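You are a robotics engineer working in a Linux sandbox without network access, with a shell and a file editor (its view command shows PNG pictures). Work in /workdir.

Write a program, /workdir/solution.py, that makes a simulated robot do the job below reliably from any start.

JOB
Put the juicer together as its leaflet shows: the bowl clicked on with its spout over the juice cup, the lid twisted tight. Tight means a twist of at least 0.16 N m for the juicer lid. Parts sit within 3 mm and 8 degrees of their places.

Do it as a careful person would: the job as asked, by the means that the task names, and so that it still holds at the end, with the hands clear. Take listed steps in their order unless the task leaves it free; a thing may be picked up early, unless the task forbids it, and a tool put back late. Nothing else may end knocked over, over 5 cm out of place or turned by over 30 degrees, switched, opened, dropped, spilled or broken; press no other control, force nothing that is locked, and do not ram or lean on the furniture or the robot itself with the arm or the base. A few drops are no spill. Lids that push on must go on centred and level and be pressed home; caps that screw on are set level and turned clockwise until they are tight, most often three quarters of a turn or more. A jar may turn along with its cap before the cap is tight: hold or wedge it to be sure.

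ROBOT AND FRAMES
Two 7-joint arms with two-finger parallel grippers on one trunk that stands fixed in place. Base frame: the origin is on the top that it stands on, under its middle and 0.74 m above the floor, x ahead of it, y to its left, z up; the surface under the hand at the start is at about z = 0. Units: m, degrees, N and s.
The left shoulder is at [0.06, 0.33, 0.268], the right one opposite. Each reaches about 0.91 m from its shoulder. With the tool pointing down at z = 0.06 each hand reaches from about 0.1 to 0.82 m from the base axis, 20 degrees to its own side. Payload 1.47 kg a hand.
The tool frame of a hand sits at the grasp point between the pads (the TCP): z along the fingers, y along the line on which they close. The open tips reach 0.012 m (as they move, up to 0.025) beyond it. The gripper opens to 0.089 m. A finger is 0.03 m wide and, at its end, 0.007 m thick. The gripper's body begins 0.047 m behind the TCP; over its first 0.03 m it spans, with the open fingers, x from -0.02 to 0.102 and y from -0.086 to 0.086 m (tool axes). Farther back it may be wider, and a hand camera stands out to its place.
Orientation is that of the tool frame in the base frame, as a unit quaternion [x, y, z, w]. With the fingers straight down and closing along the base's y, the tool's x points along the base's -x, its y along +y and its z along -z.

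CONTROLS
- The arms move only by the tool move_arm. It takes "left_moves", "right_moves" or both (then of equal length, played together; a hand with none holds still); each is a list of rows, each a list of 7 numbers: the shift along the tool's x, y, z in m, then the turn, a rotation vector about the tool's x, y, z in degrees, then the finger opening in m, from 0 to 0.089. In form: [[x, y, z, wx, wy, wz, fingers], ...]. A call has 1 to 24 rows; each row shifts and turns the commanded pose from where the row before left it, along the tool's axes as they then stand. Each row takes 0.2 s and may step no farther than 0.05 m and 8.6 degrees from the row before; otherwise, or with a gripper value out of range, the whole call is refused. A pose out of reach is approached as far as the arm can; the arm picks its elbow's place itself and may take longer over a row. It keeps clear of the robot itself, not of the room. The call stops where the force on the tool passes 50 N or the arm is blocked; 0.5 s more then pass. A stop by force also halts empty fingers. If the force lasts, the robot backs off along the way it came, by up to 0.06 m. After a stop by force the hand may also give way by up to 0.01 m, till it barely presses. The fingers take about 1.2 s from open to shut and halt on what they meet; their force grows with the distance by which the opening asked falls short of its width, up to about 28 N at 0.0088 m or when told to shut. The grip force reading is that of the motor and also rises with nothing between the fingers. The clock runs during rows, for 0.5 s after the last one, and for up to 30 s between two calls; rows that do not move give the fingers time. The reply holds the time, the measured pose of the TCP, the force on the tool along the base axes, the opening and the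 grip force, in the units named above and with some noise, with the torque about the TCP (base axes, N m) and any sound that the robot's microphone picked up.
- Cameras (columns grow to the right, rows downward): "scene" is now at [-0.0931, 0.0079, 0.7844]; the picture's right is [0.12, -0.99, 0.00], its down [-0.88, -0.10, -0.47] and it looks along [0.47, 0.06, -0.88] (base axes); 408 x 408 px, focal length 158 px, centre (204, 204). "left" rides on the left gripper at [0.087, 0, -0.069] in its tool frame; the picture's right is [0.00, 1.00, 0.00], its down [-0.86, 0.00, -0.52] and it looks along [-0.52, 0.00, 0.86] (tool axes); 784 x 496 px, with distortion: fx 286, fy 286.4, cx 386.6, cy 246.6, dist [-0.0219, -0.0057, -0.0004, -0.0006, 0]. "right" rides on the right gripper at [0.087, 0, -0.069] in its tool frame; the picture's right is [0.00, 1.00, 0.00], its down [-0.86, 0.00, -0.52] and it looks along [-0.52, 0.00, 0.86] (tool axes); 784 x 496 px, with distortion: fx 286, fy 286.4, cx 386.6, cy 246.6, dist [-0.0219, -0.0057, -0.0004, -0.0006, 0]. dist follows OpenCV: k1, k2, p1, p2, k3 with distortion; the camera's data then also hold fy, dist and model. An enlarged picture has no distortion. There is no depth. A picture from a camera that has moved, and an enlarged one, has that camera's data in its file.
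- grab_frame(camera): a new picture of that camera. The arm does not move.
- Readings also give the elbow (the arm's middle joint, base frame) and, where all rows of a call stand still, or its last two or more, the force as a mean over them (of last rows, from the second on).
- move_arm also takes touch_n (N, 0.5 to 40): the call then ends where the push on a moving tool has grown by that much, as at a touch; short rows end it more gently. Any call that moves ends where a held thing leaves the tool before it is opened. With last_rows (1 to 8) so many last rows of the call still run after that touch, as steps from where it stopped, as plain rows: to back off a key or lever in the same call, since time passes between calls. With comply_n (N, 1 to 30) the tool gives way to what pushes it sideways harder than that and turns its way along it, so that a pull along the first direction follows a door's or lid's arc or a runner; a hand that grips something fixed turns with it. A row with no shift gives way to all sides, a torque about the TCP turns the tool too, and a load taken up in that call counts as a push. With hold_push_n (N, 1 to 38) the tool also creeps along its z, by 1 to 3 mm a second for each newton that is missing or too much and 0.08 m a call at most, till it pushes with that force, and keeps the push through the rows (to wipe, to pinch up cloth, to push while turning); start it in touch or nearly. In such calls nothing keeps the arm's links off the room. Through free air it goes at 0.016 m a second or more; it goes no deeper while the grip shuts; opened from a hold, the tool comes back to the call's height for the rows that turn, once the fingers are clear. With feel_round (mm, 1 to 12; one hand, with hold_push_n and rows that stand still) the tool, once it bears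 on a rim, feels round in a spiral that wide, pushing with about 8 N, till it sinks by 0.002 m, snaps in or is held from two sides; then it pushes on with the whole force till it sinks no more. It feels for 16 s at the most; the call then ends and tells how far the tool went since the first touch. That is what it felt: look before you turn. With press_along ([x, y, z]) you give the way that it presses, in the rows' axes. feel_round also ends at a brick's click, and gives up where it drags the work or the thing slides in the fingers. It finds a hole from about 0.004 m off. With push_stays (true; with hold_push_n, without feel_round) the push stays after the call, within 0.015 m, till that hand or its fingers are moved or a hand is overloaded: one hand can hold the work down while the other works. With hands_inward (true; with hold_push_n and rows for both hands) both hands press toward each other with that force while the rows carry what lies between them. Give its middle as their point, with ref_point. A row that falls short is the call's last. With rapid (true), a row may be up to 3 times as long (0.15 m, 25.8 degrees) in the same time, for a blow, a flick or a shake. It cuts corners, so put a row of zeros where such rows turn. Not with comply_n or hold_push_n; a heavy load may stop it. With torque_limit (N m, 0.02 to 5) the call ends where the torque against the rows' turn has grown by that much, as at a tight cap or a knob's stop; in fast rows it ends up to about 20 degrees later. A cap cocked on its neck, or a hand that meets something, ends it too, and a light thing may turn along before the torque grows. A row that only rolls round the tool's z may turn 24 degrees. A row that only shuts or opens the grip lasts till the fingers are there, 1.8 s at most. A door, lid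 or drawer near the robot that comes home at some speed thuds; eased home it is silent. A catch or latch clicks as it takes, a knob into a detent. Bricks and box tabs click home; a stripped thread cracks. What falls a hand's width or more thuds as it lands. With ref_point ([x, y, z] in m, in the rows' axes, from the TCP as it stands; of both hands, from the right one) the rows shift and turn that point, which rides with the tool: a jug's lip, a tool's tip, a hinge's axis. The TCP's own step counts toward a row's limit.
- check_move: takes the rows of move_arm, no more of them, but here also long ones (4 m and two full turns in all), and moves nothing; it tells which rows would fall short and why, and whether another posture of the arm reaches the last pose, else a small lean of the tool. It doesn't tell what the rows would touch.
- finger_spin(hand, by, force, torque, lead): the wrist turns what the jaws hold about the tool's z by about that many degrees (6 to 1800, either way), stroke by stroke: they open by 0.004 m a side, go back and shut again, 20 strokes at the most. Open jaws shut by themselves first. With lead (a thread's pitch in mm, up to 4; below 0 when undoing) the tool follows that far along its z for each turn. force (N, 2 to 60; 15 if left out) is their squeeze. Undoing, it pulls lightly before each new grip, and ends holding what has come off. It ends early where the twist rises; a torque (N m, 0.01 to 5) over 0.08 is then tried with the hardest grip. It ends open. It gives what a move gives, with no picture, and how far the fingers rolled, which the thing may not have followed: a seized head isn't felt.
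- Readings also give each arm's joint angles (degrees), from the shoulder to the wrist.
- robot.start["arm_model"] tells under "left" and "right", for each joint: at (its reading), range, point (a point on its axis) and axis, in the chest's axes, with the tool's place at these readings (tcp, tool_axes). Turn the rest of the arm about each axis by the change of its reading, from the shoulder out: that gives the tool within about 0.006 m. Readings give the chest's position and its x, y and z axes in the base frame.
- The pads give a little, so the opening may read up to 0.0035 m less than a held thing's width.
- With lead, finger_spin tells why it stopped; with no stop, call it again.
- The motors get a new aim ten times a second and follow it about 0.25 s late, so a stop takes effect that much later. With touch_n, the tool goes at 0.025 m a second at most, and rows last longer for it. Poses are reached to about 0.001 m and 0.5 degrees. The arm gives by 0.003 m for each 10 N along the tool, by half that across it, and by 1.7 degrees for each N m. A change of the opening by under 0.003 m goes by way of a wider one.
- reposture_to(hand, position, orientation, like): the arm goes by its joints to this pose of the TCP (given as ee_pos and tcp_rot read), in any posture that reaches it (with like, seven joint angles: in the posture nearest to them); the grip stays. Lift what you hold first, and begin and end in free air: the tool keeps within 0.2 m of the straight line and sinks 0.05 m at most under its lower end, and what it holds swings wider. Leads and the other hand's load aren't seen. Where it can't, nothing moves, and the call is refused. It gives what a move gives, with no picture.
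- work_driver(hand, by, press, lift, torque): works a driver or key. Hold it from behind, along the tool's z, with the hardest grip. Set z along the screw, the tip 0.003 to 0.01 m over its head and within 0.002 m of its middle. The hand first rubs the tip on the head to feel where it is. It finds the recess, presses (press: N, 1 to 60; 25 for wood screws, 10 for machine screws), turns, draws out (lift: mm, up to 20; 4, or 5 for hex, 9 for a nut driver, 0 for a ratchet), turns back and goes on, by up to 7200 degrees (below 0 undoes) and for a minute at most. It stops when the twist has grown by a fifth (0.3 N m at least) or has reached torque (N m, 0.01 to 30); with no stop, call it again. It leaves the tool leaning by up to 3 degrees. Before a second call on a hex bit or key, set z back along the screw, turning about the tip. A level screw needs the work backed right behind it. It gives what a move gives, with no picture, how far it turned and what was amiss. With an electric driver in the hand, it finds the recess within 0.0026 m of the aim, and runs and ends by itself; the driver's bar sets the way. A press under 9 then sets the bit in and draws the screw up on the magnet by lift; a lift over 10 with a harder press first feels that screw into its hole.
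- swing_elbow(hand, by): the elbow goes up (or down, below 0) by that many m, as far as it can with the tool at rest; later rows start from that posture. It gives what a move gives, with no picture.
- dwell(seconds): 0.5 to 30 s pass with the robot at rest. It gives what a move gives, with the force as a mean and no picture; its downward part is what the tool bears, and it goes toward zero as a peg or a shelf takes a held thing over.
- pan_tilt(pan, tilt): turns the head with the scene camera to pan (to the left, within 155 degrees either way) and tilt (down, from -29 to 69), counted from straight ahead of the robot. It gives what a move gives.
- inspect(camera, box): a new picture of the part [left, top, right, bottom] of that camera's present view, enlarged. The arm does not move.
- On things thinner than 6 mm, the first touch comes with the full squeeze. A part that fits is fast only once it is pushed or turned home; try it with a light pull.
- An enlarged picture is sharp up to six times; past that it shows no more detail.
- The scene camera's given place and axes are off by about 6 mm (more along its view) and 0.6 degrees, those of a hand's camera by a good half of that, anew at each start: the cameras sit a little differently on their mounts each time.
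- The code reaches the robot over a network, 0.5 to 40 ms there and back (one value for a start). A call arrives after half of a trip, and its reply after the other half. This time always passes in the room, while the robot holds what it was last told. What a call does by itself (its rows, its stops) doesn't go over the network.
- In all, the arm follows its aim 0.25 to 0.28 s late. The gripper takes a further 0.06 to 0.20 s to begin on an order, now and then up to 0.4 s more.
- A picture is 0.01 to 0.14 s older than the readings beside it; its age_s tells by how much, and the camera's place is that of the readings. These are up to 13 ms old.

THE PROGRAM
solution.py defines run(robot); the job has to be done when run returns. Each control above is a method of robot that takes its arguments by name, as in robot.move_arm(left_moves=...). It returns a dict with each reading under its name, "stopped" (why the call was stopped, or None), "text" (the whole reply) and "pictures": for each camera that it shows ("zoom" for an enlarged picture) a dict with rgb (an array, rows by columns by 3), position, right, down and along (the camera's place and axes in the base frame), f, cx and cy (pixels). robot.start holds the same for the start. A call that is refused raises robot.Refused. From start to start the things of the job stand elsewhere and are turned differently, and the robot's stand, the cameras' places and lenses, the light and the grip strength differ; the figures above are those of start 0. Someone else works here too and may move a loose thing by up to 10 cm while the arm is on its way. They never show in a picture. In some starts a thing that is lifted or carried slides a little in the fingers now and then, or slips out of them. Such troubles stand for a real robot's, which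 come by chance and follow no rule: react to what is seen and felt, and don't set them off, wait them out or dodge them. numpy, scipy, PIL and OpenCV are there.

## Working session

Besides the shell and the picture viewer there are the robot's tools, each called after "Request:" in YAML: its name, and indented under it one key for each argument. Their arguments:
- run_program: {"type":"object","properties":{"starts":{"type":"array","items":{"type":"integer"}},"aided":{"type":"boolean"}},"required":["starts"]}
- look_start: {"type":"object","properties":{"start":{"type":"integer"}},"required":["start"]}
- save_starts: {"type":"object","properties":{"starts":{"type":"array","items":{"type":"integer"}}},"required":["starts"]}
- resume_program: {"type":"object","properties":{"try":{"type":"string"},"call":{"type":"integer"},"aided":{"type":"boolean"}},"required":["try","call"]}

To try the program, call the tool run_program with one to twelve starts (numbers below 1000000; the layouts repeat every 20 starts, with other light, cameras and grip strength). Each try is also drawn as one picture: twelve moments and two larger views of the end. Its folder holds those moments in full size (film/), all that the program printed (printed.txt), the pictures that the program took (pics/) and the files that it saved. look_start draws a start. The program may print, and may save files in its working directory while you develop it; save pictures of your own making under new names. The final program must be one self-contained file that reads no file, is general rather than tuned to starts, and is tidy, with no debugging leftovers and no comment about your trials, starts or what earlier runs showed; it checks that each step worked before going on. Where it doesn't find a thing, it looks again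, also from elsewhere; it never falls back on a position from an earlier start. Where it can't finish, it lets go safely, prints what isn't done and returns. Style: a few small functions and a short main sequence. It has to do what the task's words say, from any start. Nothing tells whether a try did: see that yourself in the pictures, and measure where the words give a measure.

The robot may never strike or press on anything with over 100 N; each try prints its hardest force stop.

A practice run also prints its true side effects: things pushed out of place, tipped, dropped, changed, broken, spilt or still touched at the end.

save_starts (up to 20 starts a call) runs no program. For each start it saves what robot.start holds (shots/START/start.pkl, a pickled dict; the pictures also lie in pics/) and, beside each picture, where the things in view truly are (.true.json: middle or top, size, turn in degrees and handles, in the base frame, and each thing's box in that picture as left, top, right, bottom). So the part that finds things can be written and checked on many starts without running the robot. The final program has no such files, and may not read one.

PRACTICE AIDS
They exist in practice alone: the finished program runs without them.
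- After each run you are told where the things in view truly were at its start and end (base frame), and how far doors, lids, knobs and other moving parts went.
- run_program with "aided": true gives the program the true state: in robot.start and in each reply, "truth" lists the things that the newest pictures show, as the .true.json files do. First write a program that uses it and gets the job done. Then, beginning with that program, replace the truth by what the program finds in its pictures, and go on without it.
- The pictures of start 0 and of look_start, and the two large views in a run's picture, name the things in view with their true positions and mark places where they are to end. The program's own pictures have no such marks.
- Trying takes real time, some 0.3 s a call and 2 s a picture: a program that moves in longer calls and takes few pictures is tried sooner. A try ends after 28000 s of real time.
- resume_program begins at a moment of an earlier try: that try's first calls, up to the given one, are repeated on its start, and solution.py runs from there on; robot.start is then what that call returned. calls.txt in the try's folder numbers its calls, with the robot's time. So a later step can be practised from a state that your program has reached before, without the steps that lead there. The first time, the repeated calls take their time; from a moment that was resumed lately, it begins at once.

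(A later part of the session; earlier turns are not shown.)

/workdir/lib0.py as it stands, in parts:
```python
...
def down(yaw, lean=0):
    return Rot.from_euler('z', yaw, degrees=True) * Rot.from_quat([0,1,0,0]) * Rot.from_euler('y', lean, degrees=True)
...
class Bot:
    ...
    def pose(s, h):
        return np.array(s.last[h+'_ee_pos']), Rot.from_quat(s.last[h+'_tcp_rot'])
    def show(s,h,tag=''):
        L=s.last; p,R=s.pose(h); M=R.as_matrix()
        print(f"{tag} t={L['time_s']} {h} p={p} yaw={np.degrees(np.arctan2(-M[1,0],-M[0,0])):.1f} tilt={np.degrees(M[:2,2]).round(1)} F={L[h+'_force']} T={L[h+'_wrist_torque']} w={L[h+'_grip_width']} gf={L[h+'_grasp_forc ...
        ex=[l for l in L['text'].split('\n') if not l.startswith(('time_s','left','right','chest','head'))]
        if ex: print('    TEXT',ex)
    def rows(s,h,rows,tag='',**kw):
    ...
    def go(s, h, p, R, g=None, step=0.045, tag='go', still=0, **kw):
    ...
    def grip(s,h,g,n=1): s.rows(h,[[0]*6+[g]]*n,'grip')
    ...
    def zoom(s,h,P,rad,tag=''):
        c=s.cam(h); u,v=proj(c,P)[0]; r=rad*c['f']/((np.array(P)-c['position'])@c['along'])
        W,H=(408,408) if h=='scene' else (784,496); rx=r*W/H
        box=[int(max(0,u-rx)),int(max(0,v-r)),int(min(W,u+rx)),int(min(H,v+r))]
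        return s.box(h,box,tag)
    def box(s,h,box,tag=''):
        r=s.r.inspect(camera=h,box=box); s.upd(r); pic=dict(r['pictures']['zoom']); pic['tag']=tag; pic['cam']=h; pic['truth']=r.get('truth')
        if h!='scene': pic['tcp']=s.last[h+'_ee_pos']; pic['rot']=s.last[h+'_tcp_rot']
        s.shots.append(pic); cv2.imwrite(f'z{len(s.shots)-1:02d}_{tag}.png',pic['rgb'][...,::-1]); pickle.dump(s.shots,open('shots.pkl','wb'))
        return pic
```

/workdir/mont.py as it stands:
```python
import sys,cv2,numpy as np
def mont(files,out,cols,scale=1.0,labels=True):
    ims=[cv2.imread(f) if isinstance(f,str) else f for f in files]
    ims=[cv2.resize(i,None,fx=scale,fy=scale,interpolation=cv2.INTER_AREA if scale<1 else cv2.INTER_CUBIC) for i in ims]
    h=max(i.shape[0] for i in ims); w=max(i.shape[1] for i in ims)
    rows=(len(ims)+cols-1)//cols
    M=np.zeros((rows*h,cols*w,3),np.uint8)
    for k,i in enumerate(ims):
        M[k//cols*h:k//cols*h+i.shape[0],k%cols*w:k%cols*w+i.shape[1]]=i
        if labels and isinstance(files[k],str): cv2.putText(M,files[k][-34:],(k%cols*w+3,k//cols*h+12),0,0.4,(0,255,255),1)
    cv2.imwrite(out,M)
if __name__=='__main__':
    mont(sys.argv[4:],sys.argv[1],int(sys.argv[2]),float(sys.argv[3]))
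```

View /workdir/v/a.png

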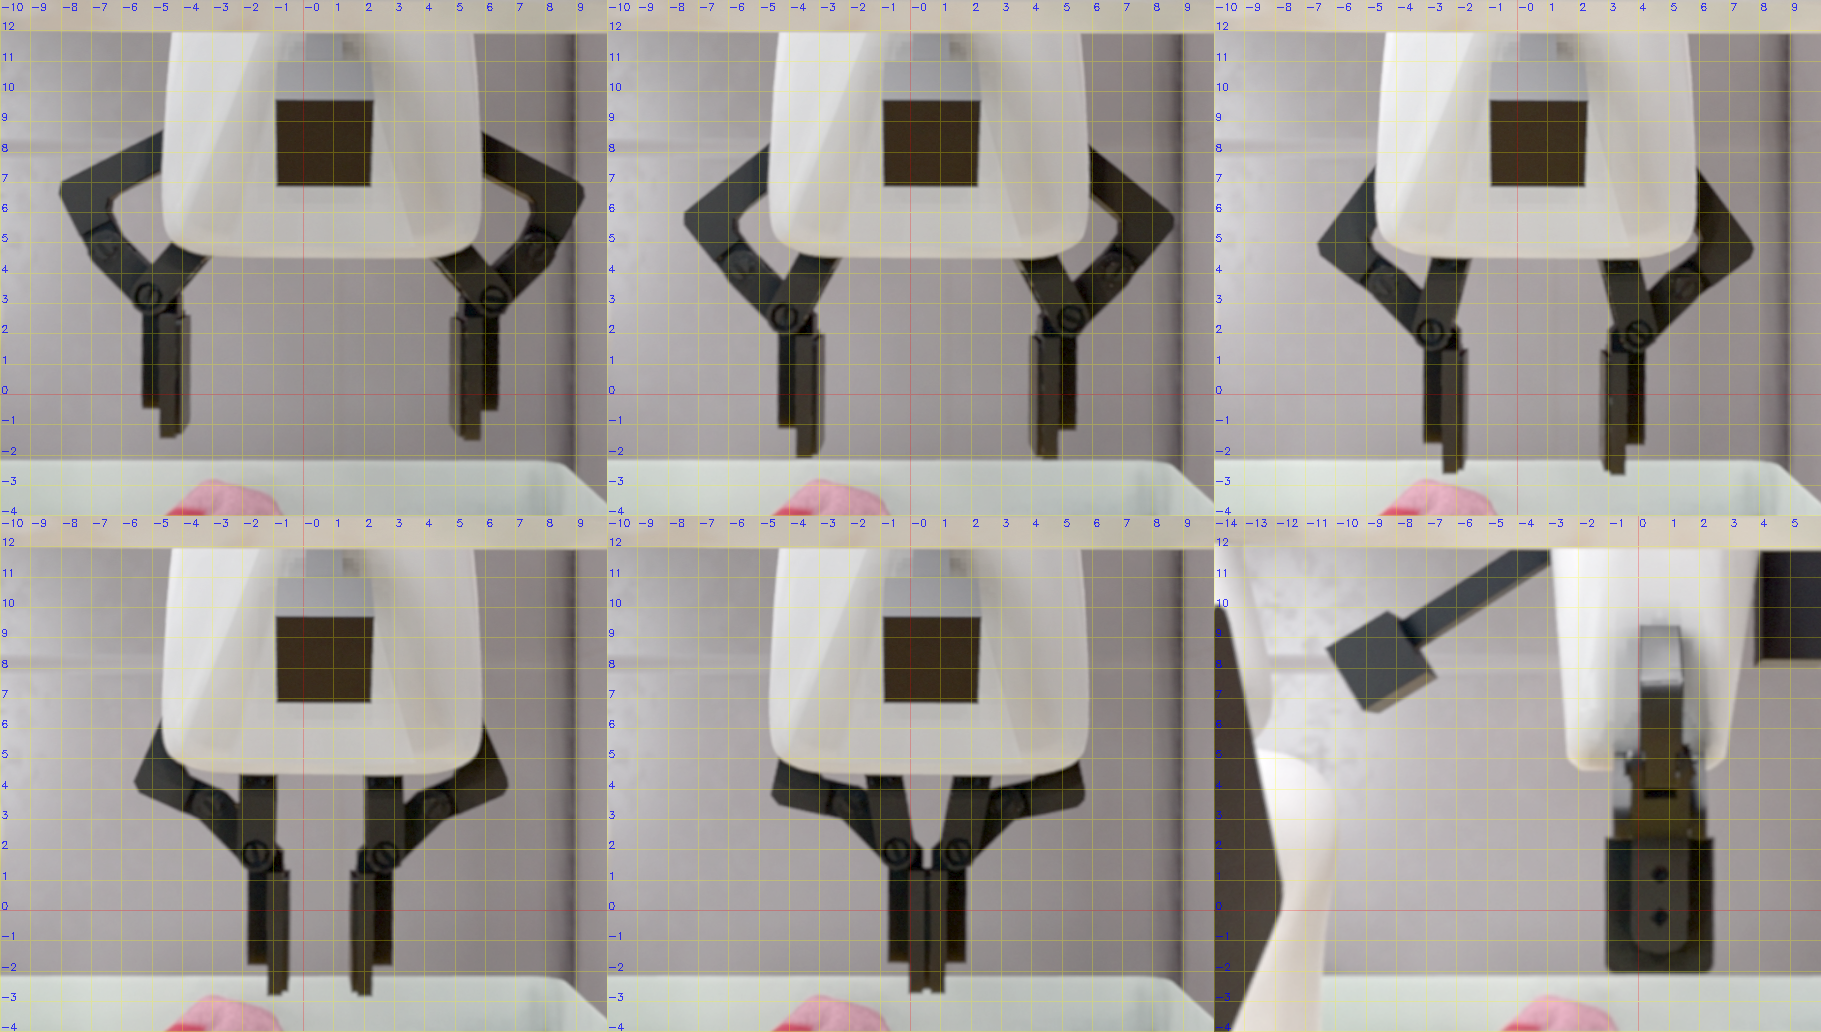

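```bash
cd /workdir; cat >> lib0.py <<'E'
def tip(w): return float(np.interp(w,[0,0.02,0.045,0.06,0.07,0.08,0.089],[0.0245,0.025,0.0235,0.021,0.0185,0.0155,0.012]))
def fine(b,h,p,R,g=None,tol=0.0005,n=4):
    for i in range(n):
        b.go(h,p,R,g,tag=None)
        if np.linalg.norm(b.pose(h)[0]-p)<tol: break
    b.show(h,f'fine{i} {np.array(p)}')
E
cat > body.py <<'E'
def run(robot):
    b = Bot(robot); T=b.truth
    def test(h,o,name,yaw,g0,g1,w,depth,show):
        c=np.array(T[name]['centre']); top=T[name]['foot_top_z'][1]; R=down(yaw)
        print('==',name)
        b.go(h,[c[0],c[1],0.25],R,g0,tag=None)
        fine(b,h,[c[0],c[1],top+0.04],R,g0)
        z=top-depth+tip(w)
        b.go(h,[c[0],c[1],z],R,step=0.01,touch_n=8)
        b.grip(h,g1,1); b.grip(h,g1,3)
        p=b.pose(h)[0]
        b.go(h,[c[0],c[1],0.25],R,still=3)
        b.go(h,[*show,0.355],R,still=3)
        b.zoom(o,b.pose(h)[0]-[0,0,0.04],0.07,name.split()[-1]+'_side'); b.shots[-1]['held']=b.pose(h)[0]
        print([t for t in b.shots[-1]['truth'] if t['name']==name])
        b.box(h,[200,130,580,490],name.split()[-1]+'_hand')
        b.go(h,[c[0],c[1],0.3],R,tag=None)
        b.go(h,p+[0,0,0.01],R,tag=None)
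        b.go(h,p-[0,0,0.005],R,step=0.003,touch_n=4)
        b.grip(h,g0,1)
        b.go(h,[c[0],c[1],0.25],R,tag=None)
    b.go('right',[0.28,-0.2,0.33],down(90))
    b.go('right',[0.28,-0.155,0.3],down(90,-30),still=2)
    test('left','right','juice cup',0,0.08,0.04,0.054,0.025,[0.28,0.12])
    test('left','right','wiper cage',-90,0.05,0.089,0.07,0.008,[0.28,0.12])
    test('left','right','juicer lid',0,0.08,0.0,0.045,0.03,[0.28,0.12])
    test('left','right','pusher',-90,0.08,0.0,0.049,0.015,[0.28,0.12])
    b.go('left',[0.28,0.3,0.33],down(-90))
    b.go('left',[0.28,0.2,0.3],down(-90,-30),still=2)
    b.go('right',[0.3,-0.2,0.33],down(0))
    test('right','left','juicing bowl',0,0.055,0.089,0.08,0.008,[0.28,-0.08])
    test('right','left','juicer sieve',0,0.045,0.089,0.06,0.008,[0.28,-0.08])
    test('right','left','auger',-90,0.04,0.0,0.018,0.010,[0.28,-0.08])
    pickle.dump(b.shots,open('shots.pkl','wb'))
E
cat lib0.py body.py > solution.py
```

```text
(no output)
```

Request:
run_program:
  starts: [0]
  aided: true

```text
start 0: the program crashed; ended at 112 s after 83 calls; force stops 0; side effects: none; picture: runs/005_start0/film.png
truly, at the start (base frame, m): juicer base middle [0.271, -0.068, 0.066], turned -114.0 degrees; wiper cage middle [0.26, 0.393, 0.042], turned 152.0 degrees; juicer sieve middle [0.412, -0.4, 0.043], turned -85.0 degrees; auger middle [0.219, -0.237, 0.043], turned 93.0 degrees; pusher middle [0.202, 0.509, 0.042], turned 73.0 degrees; juice cup middle [0.282, 0.111, 0.033], turned 53.0 degrees; juicing bowl middle [0.378, -0.281, 0.047], turned -85.0 degrees; juicer lid middle [0.403, 0.35, 0.041], turned -90.0 degrees; juicer leaflet middle [0.496, 0.05, 0.133], turned -90.0 degrees; right juicer tray middle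 [0.306, -0.333, 0.006], turned -85.0 degrees
truly, at the end (base frame, m): juicer base middle [0.271, -0.068, 0.066], turned -114.0 degrees; wiper cage middle [0.26, 0.393, 0.042], turned 152.0 degrees; juicer sieve middle [0.412, -0.4, 0.043], turned -85.0 degrees; auger middle [0.219, -0.237, 0.043], turned 93.0 degrees; pusher middle [0.202, 0.509, 0.042], turned 73.0 degrees; juice cup middle [0.282, 0.111, 0.033], turned 53.0 degrees; juicing bowl middle [0.378, -0.28, 0.047], turned -85.0 degrees; juicer lid middle [0.403, 0.35, 0.041], turned -90.0 degrees; left juicer tray middle [0.308, 0.415, 0.006], turned -90.0 degrees; laundry basket middle [0.223, 0.671, 0.055], turned -89.0 degrees; pink t-shirt middle [0.213, 0.685, 0.033], its own corners (two of the hem, then the upper outer ends) [[0.251, 0.624, 0.006], [0.228, 0.665, 0.006], [0.263, 0.76, 0.009], [0.122, 0.639, 0.005]], the middle of its top edge [0.168, 0.758, 0.013], 24% lying open; juicer leaflet middle [0.496, 0.05, 0.133], turned -90.0 degrees; blue striped towel middle [0.428, 0.684, 0.026], its own corners [[0.44, 0.734, 0.005], [0.394, 0.598, 0.005], [0.417, 0.747, 0.049], [0.502, 0.781, 0.021]], 22% lying open; green face cloth middle [0.038, 0.662, 0.017], its own corners [[0.004, 0.703, 0.005], [-0.05, 0.644, 0.005], [0.07, 0.563, 0.008], [0.133, 0.737, 0.005]], 43% lying open; right juicer tray middle [0.306, -0.333, 0.006], turned -85.0 degrees
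0, -0.5, 0.0] T=[0.02, 0.01, 0.03] w=0.089 gf=0.0 stop=None 
== juicing bowl
fine1 [ 0.378 -0.281  0.129] t=103.0 right p=[ 0.378  -0.2809  0.1287] yaw=0.0 tilt=[ 0.1 -0.1] F=[0.2, 0.2, 0.1] T=[0.0, 0.0, 0.02] w=0.055 gf=0.1 stop=None 
go [ 0.378  -0.281   0.0965] t=104.7 right p=[ 0.3782 -0.2812  0.1104] yaw=0.6 tilt=[ 0.1 -0.2] F=[-0.4, -0.2, 2.2] T=[-0.04, -0.01, -0.03] w=0.055 gf=0.1 stop=stopped in row 4 (right hand): the force on the tool changed by as much as was asked; the commanded pose now lies on the row's line, as far along as the tool got 
    TEXT ["stopped in row 4 (right hand): the force on the tool changed by as much as was asked; the commanded pose now lies on the row's line, as far along as the tool got"]
grip t=106.1 right p=[ 0.3782 -0.2813  0.1105] yaw=0.5 tilt=[-0.   0.3] F=[-0.8, 0.5, 0.8] T=[0.0, 0.02, 0.01] w=0.0886 gf=0.2 stop=None 
grip t=107.2 right p=[ 0.3782 -0.2813  0.1105] yaw=0.5 tilt=[-0.   0.3] F=[0.0, 0.6, -0.1] T=[-0.01, -0.02, 0.02] w=0.0886 gf=0.0 stop=None 
go [ 0.378 -0.281  0.25 ] t=109.2 right p=[ 0.3807 -0.2812  0.2508] yaw=-0.1 tilt=[-0.1 -0.1] F=[0.9, -0.3, 0.2] T=[0.0, -0.02, -0.03] w=0.0886 gf=0.2 stop=None 
go [ 0.28  -0.08   0.355] t=111.5 right p=[ 0.2811 -0.0788  0.3539] yaw=-0.1 tilt=[-0.1 -0.1] F=[0.5, 0.3, -0.3] T=[0.03, -0.01, -0.03] w=0.0886 gf=0.0 stop=None 
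Traceback (most recent call last):
  File "solution.py", line 91, in run
    test('right','left','juicing bowl',0,0.055,0.089,0.08,0.008,[0.28,-0.08])
    ~~~~^^^^^^^^^^^^^^^^^^^^^^^^^^^^^^^^^^^^^^^^^^^^^^^^^^^^^^^^^^^^^^^^^^^^^
  File "solution.py", line 74, in test
    b.zoom(o,b.pose(h)[0]-[0,0,0.04],0.07,name.split()[-1]+'_side'); b.shots[-1]['held']=b.pose(h)[0]
    ~~~~~~^^^^^^^^^^^^^^^^^^^^^^^^^^^^^^^^^^^^^^^^^^^^^^^^^^^^^^^^^
  File "solution.py", line 49, in zoom
    return s.box(h,box,tag)
           ~~~~~^^^^^^^^^^^
  File "solution.py", line 51, in box
    r=s.r.inspect(camera=h,box=box); s.upd(r); pic=dict(r['pictures']['zoom']); pic['tag']=tag; pic['cam']=h; pic['truth']=r.get('truth')
Refused: 588 is not a number from 0 to 496
```

```bash
cd /workdir; grep -v TEXT runs/005_start0/printed.txt | sed 's/T=\[[^]]*\]//' | cut -c1-200 | head -48; python mont.py v/a.png 4 0.55 runs/005_start0/z*.png
```

```text
go [ 0.28 -0.2   0.33] t=3.0 right p=[ 0.2801 -0.1997  0.3296] yaw=89.8 tilt=[0.2 0.1] F=[0.4, 0.0, 0.2]  w=0.089 gf=0.1 stop=None 
go [ 0.28  -0.155  0.3  ] t=4.7 right p=[ 0.2787 -0.156   0.3007] yaw=89.9 tilt=[-0.1 28.4] F=[0.9, -0.3, 0.8]  w=0.089 gf=0.0 stop=None 
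== juice cup
fine3 [0.282 0.111 0.106] t=11.0 left p=[0.2817 0.1117 0.1067] yaw=0.1 tilt=[0. 0.] F=[-0.2, -0.4, 0.4]  w=0.0803 gf=0.1 stop=None 
go [0.282 0.111 0.063] t=13.3 left p=[0.2812 0.1101 0.0635] yaw=-0.2 tilt=[ 0.2 -0.1] F=[-0.9, 0.4, 0.0]  w=0.0803 gf=0.0 stop=None 
grip t=14.7 left p=[0.2813 0.1101 0.0637] yaw=-0.2 tilt=[ 0.2 -0.1] F=[0.5, 0.1, 0.9]  w=0.0527 gf=28.1 stop=None 
grip t=15.8 left p=[0.2813 0.1101 0.0637] yaw=-0.2 tilt=[ 0.2 -0.1] F=[0.1, 0.2, -0.2]  w=0.0527 gf=27.7 stop=None 
go [0.282 0.111 0.25 ] t=18.0 left p=[0.2812 0.1102 0.2485] yaw=-0.2 tilt=[ 0.2 -0.1] F=[-0.2, -0.4, -0.5]  w=0.0527 gf=27.5 stop=None 
go [0.28  0.12  0.355] t=19.7 left p=[0.281  0.1219 0.3563] yaw=0.0 tilt=[-0.1  0.1] F=[0.0, -0.1, -0.1]  w=0.0527 gf=27.9 stop=None 
[{'name': 'juice cup', 'centre': [0.281, 0.122, 0.325], 'size': [0.054, 0.054, 0.066], 'yaw': 53.0, 'tilt': 0, 'foot_top_z': [0.292, 0.359]}]
go [0.2813 0.1101 0.0587] t=24.2 left p=[0.2819 0.1107 0.0637] yaw=-0.0 tilt=[ 0.  -0.1] F=[0.1, -0.3, 0.2]  w=0.0527 gf=28.0 stop=stopped in row 5 (left hand): the force on the tool changed by as muc
grip t=25.5 left p=[0.282  0.1107 0.0636] yaw=-0.0 tilt=[ 0.  -0.1] F=[0.3, -0.5, -0.3]  w=0.0803 gf=0.1 stop=None 
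== wiper cage
fine3 [0.26  0.393 0.12 ] t=32.8 left p=[0.2606 0.3642 0.2472] yaw=-80.8 tilt=[-0.4  0.6] F=[0.3, -1.3, 1.4]  w=0.0498 gf=0.1 stop=None 
go [0.26   0.393  0.0905] t=33.6 left p=[0.2607 0.3642 0.2473] yaw=-80.8 tilt=[-0.4  0.6] F=[0.6, -0.7, 0.0]  w=0.0498 gf=0.0 stop=None 
grip t=35.1 left p=[0.2607 0.3642 0.2468] yaw=-81.0 tilt=[-0.4  0.6] F=[0.0, 0.6, 0.4]  w=0.0888 gf=0.1 stop=None 
grip t=36.3 left p=[0.2607 0.3642 0.2468] yaw=-81.0 tilt=[-0.4  0.6] F=[-0.5, -0.2, -0.2]  w=0.0888 gf=0.1 stop=None 
go [0.26  0.393 0.25 ] t=37.0 left p=[0.2594 0.3653 0.2478] yaw=-81.5 tilt=[-0.5  0.7] F=[-0.4, 0.4, 0.7]  w=0.0888 gf=0.0 stop=None 
go [0.28  0.12  0.355] t=39.4 left p=[0.2794 0.1192 0.3572] yaw=-90.2 tilt=[0.  0.2] F=[0.1, 0.1, 0.8]  w=0.0888 gf=0.1 stop=None 
[{'name': 'wiper cage', 'centre': [0.26, 0.393, 0.042], 'size': [0.096, 0.096, 0.076], 'yaw': 152.0, 'tilt': 0, 'foot_top_z': [0.004, 0.08]}]
go [0.2607 0.3642 0.2418] t=43.5 left p=[0.2592 0.3689 0.265 ] yaw=-90.0 tilt=[0.2 0.1] F=[-0.9, 0.2, 0.0]  w=0.0888 gf=0.0 stop=None 
grip t=44.9 left p=[0.2592 0.3689 0.2649] yaw=-89.8 tilt=[-0.1  0.2] F=[-0.7, 0.0, 0.5]  w=0.0499 gf=0.0 stop=None 
== juicer lid
fine3 [0.403 0.35  0.118] t=52.0 left p=[0.4027 0.3497 0.1177] yaw=-0.0 tilt=[0.1 0. ] F=[0.8, 0.7, 0.5]  w=0.08 gf=0.0 stop=None 
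go [0.403  0.35   0.0715] t=54.4 left p=[0.4015 0.3502 0.0728] yaw=-0.0 tilt=[0. 0.] F=[-0.5, 0.4, 0.2]  w=0.08 gf=0.0 stop=None 
grip t=56.4 left p=[0.4015 0.3502 0.0729] yaw=-0.1 tilt=[ 0.1 -0. ] F=[-0.2, 0.6, 0.9]  w=0.0462 gf=27.2 stop=None 
grip t=57.6 left p=[0.4015 0.3502 0.0729] yaw=-0.1 tilt=[ 0.1 -0. ] F=[-0.1, 0.0, -0.3]  w=0.0462 gf=26.9 stop=None 
go [0.403 0.35  0.25 ] t=59.5 left p=[0.4056 0.3502 0.2512] yaw=-0.1 tilt=[ 0.1 -0. ] F=[-0.4, 0.1, -1.1]  w=0.0462 gf=27.2 stop=None 
go [0.28  0.12  0.355] t=62.1 left p=[0.2795 0.1213 0.3522] yaw=0.0 tilt=[-0.3  0.1] F=[0.6, 0.3, -0.4]  w=0.0462 gf=26.8 stop=None 
[{'name': 'juicer lid', 'centre': [0.28, 0.121, 0.32], 'size': [0.112, 0.112, 0.074], 'yaw': -90.0, 'tilt': 0, 'foot_top_z': [0.283, 0.358]}]
go [0.4015 0.3502 0.0679] t=68.8 left p=[0.4011 0.3495 0.0732] yaw=-0.0 tilt=[0.2 0. ] F=[0.1, -0.1, 0.3]  w=0.0462 gf=27.2 stop=stopped in row 6 (left hand): the force on the tool changed by as much 
grip t=70.2 left p=[0.4011 0.3496 0.0731] yaw=-0.0 tilt=[0.2 0. ] F=[0.1, 0.2, 0.2]  w=0.0794 gf=0.1 stop=None 
== pusher
fine3 [0.202 0.509 0.12 ] t=76.7 left p=[0.2723 0.4505 0.254 ] yaw=-58.1 tilt=[-0.5  0.8] F=[-0.1, -0.5, 0.7]  w=0.0794 gf=0.0 stop=None 
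go [0.202  0.509  0.0878] t=77.4 left p=[0.2711 0.4503 0.2535] yaw=-58.6 tilt=[-0.8  1. ] F=[0.7, 0.1, -0.4]  w=0.0794 gf=0.1 stop=None 
grip t=79.2 left p=[0.2713 0.4502 0.2539] yaw=-58.3 tilt=[-0.7  0.9] F=[0.0, 1.0, 0.1]  w=0.0 gf=22.5 stop=None 
grip t=80.3 left p=[0.2713 0.4502 0.2539] yaw=-58.3 tilt=[-0.7  0.9] F=[-0.5, 0.1, -0.2]  w=0.0 gf=22.7 stop=None 
go [0.202 0.509 0.25 ] t=81.1 left p=[0.2706 0.4503 0.2541] yaw=-58.7 tilt=[-1.   0.7] F=[-1.3, 0.9, 0.5]  w=0.0 gf=22.8 stop=None 
go [0.28  0.12  0.355] t=83.8 left p=[0.2763 0.1193 0.3556] yaw=-90.2 tilt=[-0.2 -0.1] F=[0.3, 0.2, 1.0]  w=0.0 gf=23.1 stop=None 
[{'name': 'pusher', 'centre': [0.202, 0.509, 0.042], 'size': [0.049, 0.049, 0.076], 'yaw': 73.0, 'tilt': 0, 'foot_top_z': [0.004, 0.08]}]
go [0.2713 0.4502 0.2489] t=92.2 left p=[0.2398 0.479  0.2798] yaw=-90.1 tilt=[ 0.3 -0. ] F=[-0.1, -0.2, 0.8]  w=0.0 gf=22.9 stop=None 
grip t=94.2 left p=[0.2399 0.479  0.2797] yaw=-90.1 tilt=[ 0.3 -0. ] F=[0.1, 0.2, 0.7]  w=0.08 gf=0.1 stop=None 
go [0.28 0.3  0.33] t=96.0 left p=[0.2453 0.433  0.2917] yaw=-90.0 tilt=[0.3 0. ] F=[0.5, 0.0, 0.5]  w=0.08 gf=0.1 stop=None 
go [0.28 0.2  0.3 ] t=96.8 left p=[0.2452 0.4331 0.2917] yaw=-90.0 tilt=[0.3 0. ] F=[0.3, 0.4, -0.6]  w=0.08 gf=0.0 stop=None 
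go [ 0.3  -0.2   0.33] t=99.7 right p=[ 0.3005 -0.1997  0.3302] yaw=-0.1 tilt=[ 0.1 -0. ] F=[0.0, -0.5, 0.0]  w=0.089 gf=0.0 stop=None 
== juicing bowl
fine1 [ 0.378 -0.281  0.129] t=103.0 right p=[ 0.378  -0.2809  0.1287] yaw=0.0 tilt=[ 0.1 -0.1] F=[0.2, 0.2, 0.1]  w=0.055 gf=0.1 stop=None 
go [ 0.378  -0.281   0.0965] t=104.7 right p=[ 0.3782 -0.2812  0.1104] yaw=0.6 tilt=[ 0.1 -0.2] F=[-0.4, -0.2, 2.2]  w=0.055 gf=0.1 stop=stopped in row 4 (right hand): the force on the tool changed by
```

View /workdir/v/a.png

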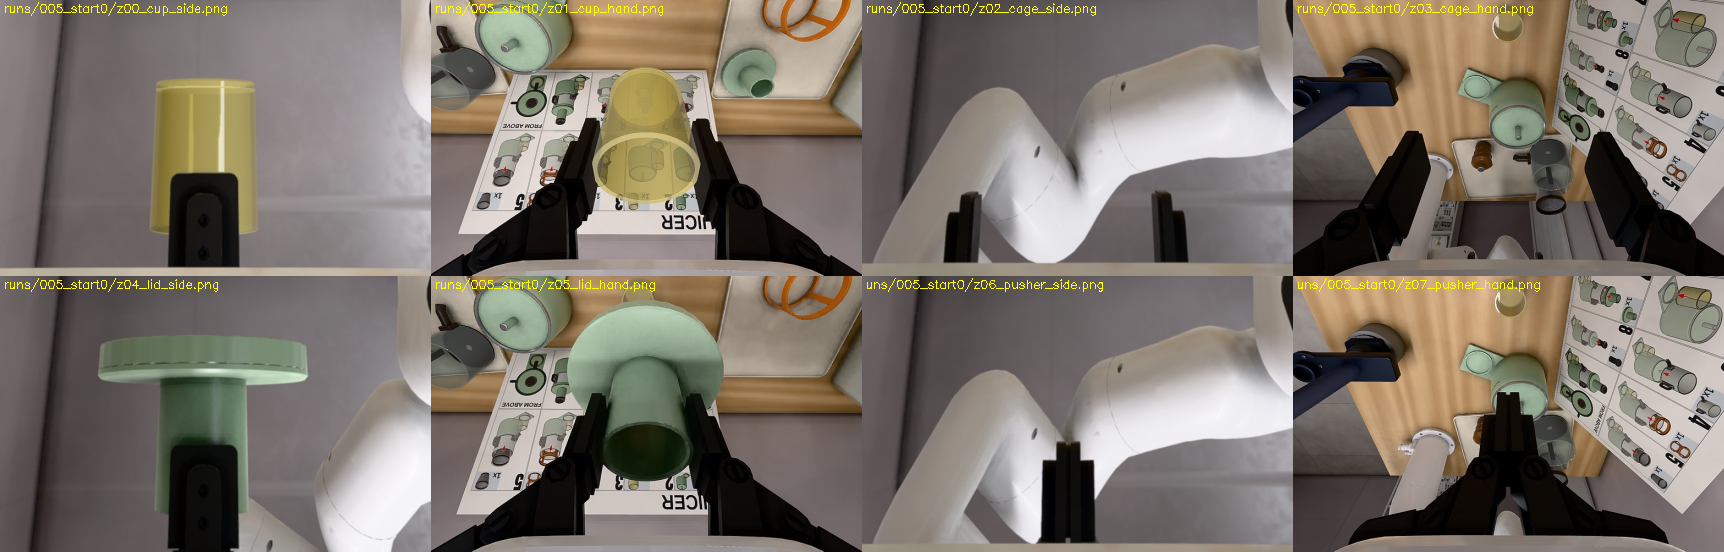

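```bash
cd /workdir; python - <<'E'
s=open('lib0.py').read()
s=s.replace("""stop={L['stopped']}",""","""J={np.round(L[h+'_joint angles']).astype(int)} stop={(L['stopped'] or '')[-0:][:70]}",""")
s=s.replace("if ex: print('    TEXT',ex)","ex=[l for l in ex if l!=L['stopped']]\n        if ex: print('    TEXT',ex)")
s=s.replace("T={L[h+'_wrist_torque']} ","T={L[h+'_wrist_torque']} ")
s+='''
SH={'left':np.array([0.06,0.33]),'right':np.array([0.06,-0.33])}
def yaw_of(R):
    M=R.as_matrix(); return np.degrees(np.arctan2(-M[1,0],-M[0,0]))
def az(h,p): d=np.array(p[:2])-SH[h]; return np.degrees(np.arctan2(d[1],d[0]))
def travel(b,h,p,yaw,g=None,tag='travel',still=0):
    """level move; the wrist never crosses its limit"""
    if g is None: g=b.g[h]
    p0,R0=b.pose(h); p=np.array(p,float); y0=yaw_of(R0)
    s0=(y0-az(h,p0))%360; s1=(yaw-az(h,p))%360
    dy=s1-s0+az(h,p)-az(h,p0)
    n=int(max(1,np.ceil(np.linalg.norm(p-p0)/0.045),np.ceil(abs(dy)/8)))
    rows=[];Rp=R0
    for i in range(1,n+1):
        Ri=down(y0+dy*i/n); rows.append([*Rp.inv().apply((p-p0)/n),*np.degrees((Rp.inv()*Ri).as_rotvec()),g]); Rp=Ri
    rows+=[[0]*6+[g]]*still
    for i in range(0,len(rows),24):
        b.rows(h,rows[i:i+24],None)
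        if b.last['stopped']: break
    if tag: b.show(h,f'{tag} {p} {yaw:.0f}')
def axis(T,name):
    t=T[name]; c=np.array(t['centre']); off={'juicing bowl':[-0.019,0.024,0],'juicer base':[0,0.0365,0]}.get(name,[0,0,0])
    return c+Rot.from_euler('z',t['yaw'],degrees=True).apply(off)
'''
open('lib0.py','w').write(s)
E
cat > body.py <<'E'
def run(robot):
    b = Bot(robot); T=b.truth
    def test(h,o,name,yaw,g0,g1,w,depth,show,sy):
        c=axis(T,name); top=T[name]['foot_top_z'][1]; R=down(yaw)
        print('==',name)
        travel(b,h,[c[0],c[1],0.25],yaw,g0)
        fine(b,h,[c[0],c[1],top+0.04],R,g0)
        z=top-depth+tip(w)
        b.go(h,[c[0],c[1],z],R,step=0.01,touch_n=8)
        b.grip(h,g1,1); b.grip(h,g1,3)
        p=b.pose(h)[0]
        b.go(h,[c[0],c[1],0.25],R,still=3)
        travel(b,h,[*show,0.355],sy,still=3)
        b.zoom(o,b.pose(h)[0]-[0,0,0.04],0.07,name.split()[-1]+'_side'); b.shots[-1]['held']=b.pose(h)[0]
        print([t for t in b.shots[-1]['truth'] if t['name']==name])
        b.box(h,[200,130,580,490],name.split()[-1]+'_hand')
        travel(b,h,[c[0],c[1],0.3],yaw,tag=None)
        b.go(h,p+[0,0,0.01],R,tag=None)
        b.go(h,p-[0,0,0.005],R,step=0.003,touch_n=4)
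        b.grip(h,g0,1)
        b.go(h,[c[0],c[1],0.25],R,tag=None)
    travel(b,'right',[0.28,-0.2,0.33],0)
    b.go('right',[0.28,-0.2,0.33],down(90))
    b.go('right',[0.28,-0.155,0.3],down(90,-30),still=2)
    test('left','right','wiper cage',120,0.05,0.089,0.07,0.008,[0.28,0.12],90)
    test('left','right','pusher',150,0.08,0.0,0.049,0.015,[0.28,0.12],90)
    travel(b,'left',[0.28,0.2,0.33],270)
    b.go('left',[0.28,0.2,0.3],down(-90,-30),still=2)
    b.go('right',[0.3,-0.2,0.33],down(0))
    test('right','left','juicing bowl',-90,0.055,0.089,0.08,0.008,[0.28,-0.08],-90)
    test('right','left','juicer sieve',-90,0.045,0.089,0.06,0.008,[0.28,-0.08],-90)
    test('right','left','auger',-120,0.04,0.0,0.018,0.010,[0.28,-0.08],-90)
    pickle.dump(b.shots,open('shots.pkl','wb'))
E
cat lib0.py body.py > solution.py
```

```text
(no output)
```

Request:
run_program:
  starts: [0]
  aided: true

```text
start 0: the program ran to its end; ended at 127 s after 87 calls; force stops 0; side effects: none; picture: runs/006_start0/film.png
truly, at the start (base frame, m): juicer base middle [0.271, -0.068, 0.066], turned -114.0 degrees; wiper cage middle [0.26, 0.393, 0.042], turned 152.0 degrees; juicer sieve middle [0.412, -0.4, 0.043], turned -85.0 degrees; auger middle [0.219, -0.237, 0.043], turned 93.0 degrees; pusher middle [0.202, 0.509, 0.042], turned 73.0 degrees; juice cup middle [0.282, 0.111, 0.033], turned 53.0 degrees; juicing bowl middle [0.378, -0.281, 0.047], turned -85.0 degrees; juicer lid middle [0.403, 0.35, 0.041], turned -90.0 degrees; juicer leaflet middle [0.496, 0.05, 0.133], turned -90.0 degrees; right juicer tray middle [0.306, -0.333, 0.006], turned -85.0 degrees
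truly, at the end (base frame, m): juicer base middle [0.271, -0.068, 0.066], turned -114.0 degrees; wiper cage middle [0.28, 0.404, 0.042], turned 150.0 degrees; juicer sieve middle [0.43, -0.4, 0.043], turned -81.0 degrees; auger middle [0.218, -0.236, 0.043], turned 93.0 degrees; pusher middle [0.203, 0.51, 0.042], turned 73.0 degrees; juice cup middle [0.282, 0.111, 0.033], turned 53.0 degrees; juicing bowl middle [0.375, -0.274, 0.047], turned -86.0 degrees; juicer lid middle [0.403, 0.35, 0.041], turned -90.0 degrees; right juicer tray middle [0.306, -0.333, 0.006], turned -85.0 degrees; juicer leaflet middle [0.496, 0.05, 0.133], turned -90.0 degrees; left juicer tray middle [0.308, 0.415, 0.006], turned -90.0 degrees
-34 121 -20  90 -20] stop= 
[{'name': 'juicer sieve', 'centre': [0.42, -0.4, 0.043], 'size': [0.087, 0.087, 0.078], 'yaw': -82.0, 'tilt': 0, 'foot_top_z': [0.004, 0.082]}]
go [ 0.4106 -0.3992  0.0888] t=103.5 right p=[ 0.4105 -0.4001  0.0939] yaw=-90.2 tilt=[ 0.2 -0.1] F=[-0.5, -0.3, 2.3] T=[0.0, -0.06, -0.02] w=0.0888 gf=0.6 J=[ 76 -73 -80 144 -72  82 -50] stop=stopped in row 5 (right hand): the force on the tool changed by as muc 
grip t=105.1 right p=[ 0.4096 -0.4004  0.0933] yaw=-90.0 tilt=[0.  0.3] F=[0.3, 0.1, 0.9] T=[0.01, 0.0, -0.04] w=0.0452 gf=0.1 J=[ 75 -73 -80 144 -72  82 -50] stop= 
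== auger
travel [ 0.219 -0.237  0.25 ] -120 t=108.2 right p=[ 0.2212 -0.2351  0.2498] yaw=-120.3 tilt=[ 0.4 -0.2] F=[0.8, -0.2, 0.2] T=[0.0, 0.0, -0.02] w=0.0407 gf=0.1 J=[ 67 -70 -22 157 -21  91  -1] stop= 
fine3 [ 0.219 -0.237  0.122] t=111.6 right p=[ 0.2187 -0.2362  0.1211] yaw=-119.7 tilt=[-0.1  0.1] F=[0.2, -0.3, 0.4] T=[0.01, 0.0, 0.01] w=0.0407 gf=0.0 J=[ 60 -70 -36 176 -35  72  -2] stop= 
go [ 0.219 -0.237  0.097] t=113.1 right p=[ 0.2176 -0.2376  0.0986] yaw=-120.3 tilt=[ 0.1 -0.4] F=[0.8, 0.1, 0.1] T=[-0.01, -0.02, 0.02] w=0.0407 gf=0.1 J=[ 58 -66 -38 179 -38  67  -2] stop= 
grip t=114.4 right p=[ 0.2176 -0.2373  0.0986] yaw=-120.4 tilt=[ 0.1 -0.4] F=[0.8, -0.4, -0.6] T=[0.0, 0.02, 0.0] w=0.0175 gf=27.9 J=[ 58 -66 -38 179 -38  67  -2] stop= 
grip t=115.6 right p=[ 0.2175 -0.2373  0.0986] yaw=-120.4 tilt=[ 0.1 -0.4] F=[0.3, 1.0, 0.0] T=[0.04, 0.01, 0.0] w=0.0175 gf=27.8 J=[ 58 -66 -38 179 -38  67  -2] stop= 
go [ 0.219 -0.237  0.25 ] t=117.5 right p=[ 0.22   -0.237   0.2501] yaw=-119.9 tilt=[-0.1 -0.1] F=[0.4, -0.3, -1.5] T=[-0.04, 0.01, 0.01] w=0.0175 gf=28.2 J=[ 68 -70 -23 156 -21  92  -1] stop= 
travel [ 0.28  -0.08   0.355] -90 t=119.7 right p=[ 0.2792 -0.0794  0.3548] yaw=-89.8 tilt=[0.2 0. ] F=[0.8, 0.5, -1.6] T=[0.02, -0.01, 0.01] w=0.0175 gf=28.1 J=[ 92 -34 -30 122 -17  88 -24] stop= 
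[{'name': 'auger', 'centre': [0.279, -0.078, 0.299], 'size': [0.054, 0.054, 0.078], 'yaw': 124.0, 'tilt': 0, 'foot_top_z': [0.26, 0.339]}]
go [ 0.2175 -0.2373  0.0936] t=124.5 right p=[ 0.2173 -0.2369  0.0984] yaw=-120.3 tilt=[0.1 0.1] F=[-0.1, -0.1, -0.8] T=[0.05, 0.01, 0.04] w=0.0175 gf=28.0 J=[ 59 -68 -40 179 -40  68  -1] stop=stopped in row 6 (right hand): the force on the tool changed by as muc 
grip t=125.6 right p=[ 0.2161 -0.2372  0.0982] yaw=-120.3 tilt=[0.1 0.1] F=[0.1, 0.5, 0.4] T=[-0.05, 0.01, -0.01] w=0.0402 gf=0.1 J=[ 59 -68 -40 179 -40  68  -1] stop=
```

```bash
cd /workdir; cat > pp.sh <<'E'
sed -E 's/ T=\[[^]]*\]//; s/stopped in row ([0-9]+) \((left|right) hand\): /r\1 /; s/the force on the tool changed by as muc.*/touch/; s/stop= *$//; s/ +/ /g; s/\[ /[/g; s/ \]/]/g' $1
E
bash pp.sh runs/006_start0/printed.txt | cut -c1-190 | head -44 | tail -41; python mont.py v/a.png 4 0.55 runs/006_start0/z*.png
```

```text
== wiper cage
travel [0.26 0.393 0.25] 120 t=9.6 left p=[0.2597 0.3939 0.2506] yaw=120.0 tilt=[-0.1 -0.1] F=[0.1, 0.6, 1.2] w=0.0501 gf=0.0 J=[0 -58 -13 155 -11 83 -65] 
fine3 [0.26 0.393 0.12] t=13.0 left p=[0.2599 0.3926 0.1204] yaw=120.5 tilt=[0.2 -0.3] F=[0.3, -0.5, -0.7] w=0.0501 gf=0.2 J=[-3 -53 -18 174 -17 58 -64] 
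go [0.26 0.393 0.0905] t=14.8 left p=[0.2592 0.3921 0.0909] yaw=119.9 tilt=[-0.3 -0.3] F=[0.4, -0.6, -0.6] w=0.0501 gf=0.0 J=[-3 -47 -20 177 -19 50 -65] 
grip t=16.1 left p=[0.2595 0.3923 0.0912] yaw=119.9 tilt=[-0.3 -0.2] F=[-0.6, -0.4, 1.2] w=0.089 gf=0.2 J=[-3 -47 -20 177 -19 50 -65] 
grip t=17.2 left p=[0.2593 0.3922 0.091] yaw=119.9 tilt=[-0.3 -0.2] F=[0.3, -0.2, 0.5] w=0.089 gf=0.1 J=[-3 -47 -20 177 -19 50 -65] 
go [0.26 0.393 0.25] t=19.2 left p=[0.2613 0.3938 0.2501] yaw=120.0 tilt=[-0.1 0.1] F=[-0.2, 0.4, -0.3] w=0.089 gf=0.0 J=[1 -58 -13 155 -11 83 -64] 
travel [0.28 0.12 0.355] 90 t=21.8 left p=[0.2786 0.1184 0.3541] yaw=89.8 tilt=[0.2 -0.] F=[0.0, 0.3, 0.3] w=0.089 gf=0.2 J=[22 -35 15 126 9 88 -56] 
[{'name': 'wiper cage', 'centre': [0.267, 0.397, 0.042], 'size': [0.096, 0.096, 0.076], 'yaw': 151.0, 'tilt': 0, 'foot_top_z': [0.004, 0.08]}]
go [0.2593 0.3922 0.086] t=27.4 left p=[0.2613 0.3936 0.092] yaw=120.0 tilt=[0.2 0.3] F=[-0.3, -0.7, 2.2] w=0.089 gf=0.2 J=[-2 -47 -22 177 -21 50 -63] stop=r5 touch
grip t=28.7 left p=[0.2601 0.3937 0.0916] yaw=120.0 tilt=[0.2 0.3] F=[-0.1, 0.0, 0.9] w=0.05 gf=0.1 J=[-2 -48 -22 177 -21 50 -63] 
== pusher
travel [0.202 0.509 0.25] 150 t=31.5 left p=[0.2035 0.5095 0.2479] yaw=150.0 tilt=[-0.3 -0.4] F=[0.3, 0.0, 0.8] w=0.0803 gf=0.2 J=[-15 -58 -26 152 -22 84 -57] 
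fine3 [0.202 0.509 0.12] t=34.9 left p=[0.2017 0.5095 0.1203] yaw=149.7 tilt=[0.4 0.2] F=[0.1, 0.2, 0.7] w=0.0803 gf=0.0 J=[-19 -52 -37 170 -34 60 -56] 
go [0.202 0.509 0.0878] t=36.8 left p=[0.2017 0.509 0.0872] yaw=150.2 tilt=[-0.3 -0.2] F=[0.4, 1.1, 0.2] w=0.0803 gf=0.1 J=[-19 -45 -41 173 -37 51 -55] 
grip t=38.8 left p=[0.2022 0.5089 0.0875] yaw=150.3 tilt=[-0.3 -0.2] F=[-0.5, 0.8, -0.4] w=0.0483 gf=27.5 J=[-19 -45 -41 172 -37 51 -55] 
grip t=40.0 left p=[0.2022 0.5089 0.0875] yaw=150.3 tilt=[-0.3 -0.2] F=[-0.8, 0.1, 0.2] w=0.0483 gf=27.1 J=[-19 -45 -41 172 -37 51 -55] 
go [0.202 0.509 0.25] t=41.9 left p=[0.2003 0.508 0.2503] yaw=149.7 tilt=[0.1 -0.] F=[0.0, 0.2, -0.1] w=0.0483 gf=27.1 J=[-16 -59 -25 153 -22 84 -57] 
travel [0.28 0.12 0.355] 90 t=45.1 left p=[0.2829 0.1195 0.3545] yaw=90.1 tilt=[-0. 0.2] F=[0.1, -0.3, -1.0] w=0.0483 gf=27.2 J=[20 -35 16 126 9 88 -57] 
[{'name': 'pusher', 'centre': [0.283, 0.12, 0.309], 'size': [0.049, 0.049, 0.076], 'yaw': 13.0, 'tilt': 0, 'foot_top_z': [0.271, 0.347]}]
go [0.2022 0.5089 0.0825] t=52.3 left p=[0.2027 0.5087 0.0874] yaw=150.1 tilt=[-0.1 0.1] F=[0.6, -0.5, 0.2] w=0.0483 gf=27.7 J=[-17 -46 -43 172 -39 52 -54] stop=r5 touch
grip t=53.6 left p=[0.2027 0.5087 0.0874] yaw=150.1 tilt=[-0.1 0.1] F=[0.6, 0.7, 1.2] w=0.0801 gf=0.0 J=[-17 -46 -43 172 -39 52 -54] 
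travel [0.28 0.2 0.33] 270 t=58.5 left p=[0.2772 0.1977 0.3305] yaw=-90.2 tilt=[0.2 -0.1] F=[0.6, -0.3, 0.3] w=0.0801 gf=0.1 J=[-41 -67 36 133 34 106 75] 
go [0.28 0.2 0.3] t=60.3 left p=[0.2787 0.202 0.3003] yaw=-90.2 tilt=[-0.2 -28.8] F=[-0.5, -0.5, 0.4] w=0.0801 gf=0.1 J=[-40 -61 24 148 48 104 66] 
go [0.3 -0.2 0.33] t=63.2 right p=[0.3004 -0.199 0.3299] yaw=-0.2 tilt=[-0. -0.2] F=[-0.4, -0.1, -0.4] w=0.089 gf=0.1 J=[110 -69 -40 130 -39 109 -101] 
== juicing bowl
travel [0.4003 -0.26 0.25] -90 t=66.2 right p=[0.4006 -0.2611 0.2488] yaw=-90.0 tilt=[-0.2 0.2] F=[-0.4, 0.1, -0.3] w=0.0547 gf=0.1 J=[88 -56 -56 134 -43 87 -38] 
fine1 [0.4003 -0.26 0.129] t=68.1 right p=[0.4003 -0.2595 0.1289] yaw=-89.9 tilt=[-0. 0.2] F=[-0.5, 1.1, 0.0] w=0.0547 gf=0.0 J=[90 -56 -73 145 -56 71 -35] 
go [0.4003 -0.26 0.0965] t=69.9 right p=[0.4011 -0.2592 0.0955] yaw=-90.0 tilt=[0.2 -0.1] F=[1.0, -0.1, 0.3] w=0.0547 gf=0.1 J=[92 -54 -79 147 -61 66 -33] 
grip t=71.2 right p=[0.4013 -0.259 0.0957] yaw=-90.0 tilt=[0.2 -0.1] F=[-0.4, 1.1, 0.3] w=0.09 gf=0.1 J=[92 -54 -79 147 -61 66 -34] 
grip t=72.4 right p=[0.4013 -0.2591 0.0957] yaw=-90.0 tilt=[0.2 -0.1] F=[0.6, 0.5, 0.6] w=0.09 gf=0.1 J=[92 -54 -79 147 -61 66 -34] 
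go [0.4003 -0.26 0.25] t=74.3 right p=[0.3997 -0.2604 0.2489] yaw=-90.0 tilt=[0.2 -0.1] F=[0.5, -0.5, 0.8] w=0.0888 gf=0.0 J=[88 -56 -56 134 -43 87 -38] 
travel [0.28 -0.08 0.355] -90 t=76.7 right p=[0.2796 -0.0783 0.3577] yaw=-90.0 tilt=[-0.4 -0.2] F=[0.3, -0.6, -0.5] w=0.0888 gf=0.1 J=[103 -38 -37 120 -21 92 -18] 
[{'name': 'juicing bowl', 'centre': [0.378, -0.274, 0.047], 'size': [0.142, 0.152, 0.085], 'yaw': -86.0, 'tilt': 0, 'foot_top_z': [0.004, 0.089]}]
go [0.4013 -0.2591 0.0907] t=81.3 right p=[0.4015 -0.2592 0.1014] yaw=-90.0 tilt=[0.3 -0.3] F=[-0.2, 1.2, 0.8] w=0.0888 gf=0.1 J=[93 -56 -78 147 -61 68 -33] stop=r3 touch
grip t=82.7 right p=[0.4019 -0.2593 0.1012] yaw=-90.0 tilt=[0.2 0.] F=[-0.4, 0.7, 0.1] w=0.0549 gf=0.1 J=[93 -56 -78 146 -61 68 -33] 
== juicer sieve
travel [0.412 -0.4 0.25] -90 t=85.4 right p=[0.411 -0.4002 0.2504] yaw=-90.2 tilt=[-0.2 0.] F=[0.1, 0.3, 0.0] w=0.0446 gf=0.0 J=[76 -66 -58 130 -51 96 -55] 
fine1 [0.412 -0.4 0.122] t=87.3 right p=[0.4122 -0.4 0.1219] yaw=-90.1 tilt=[0.3 -0.2] F=[0.1, 0.5, 0.4] w=0.0446 gf=0.0 J=[75 -70 -75 142 -67 83 -51] 
go [0.412 -0.4 0.095] t=88.9 right p=[0.4107 -0.4001 0.0937] yaw=-89.7 tilt=[-0.2 -0.] F=[-0.9, -0.1, 0.2] w=0.0446 gf=0.0 J=[75 -70 -80 144 -70 80 -51] 
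grip t=90.3 right p=[0.4106 -0.3992 0.0937] yaw=-89.7 tilt=[-0.2 -0.] F=[-0.5, -0.7, 0.3] w=0.0888 gf=0.0 J=[76 -70 -80 144 -70 80 -51] 
```

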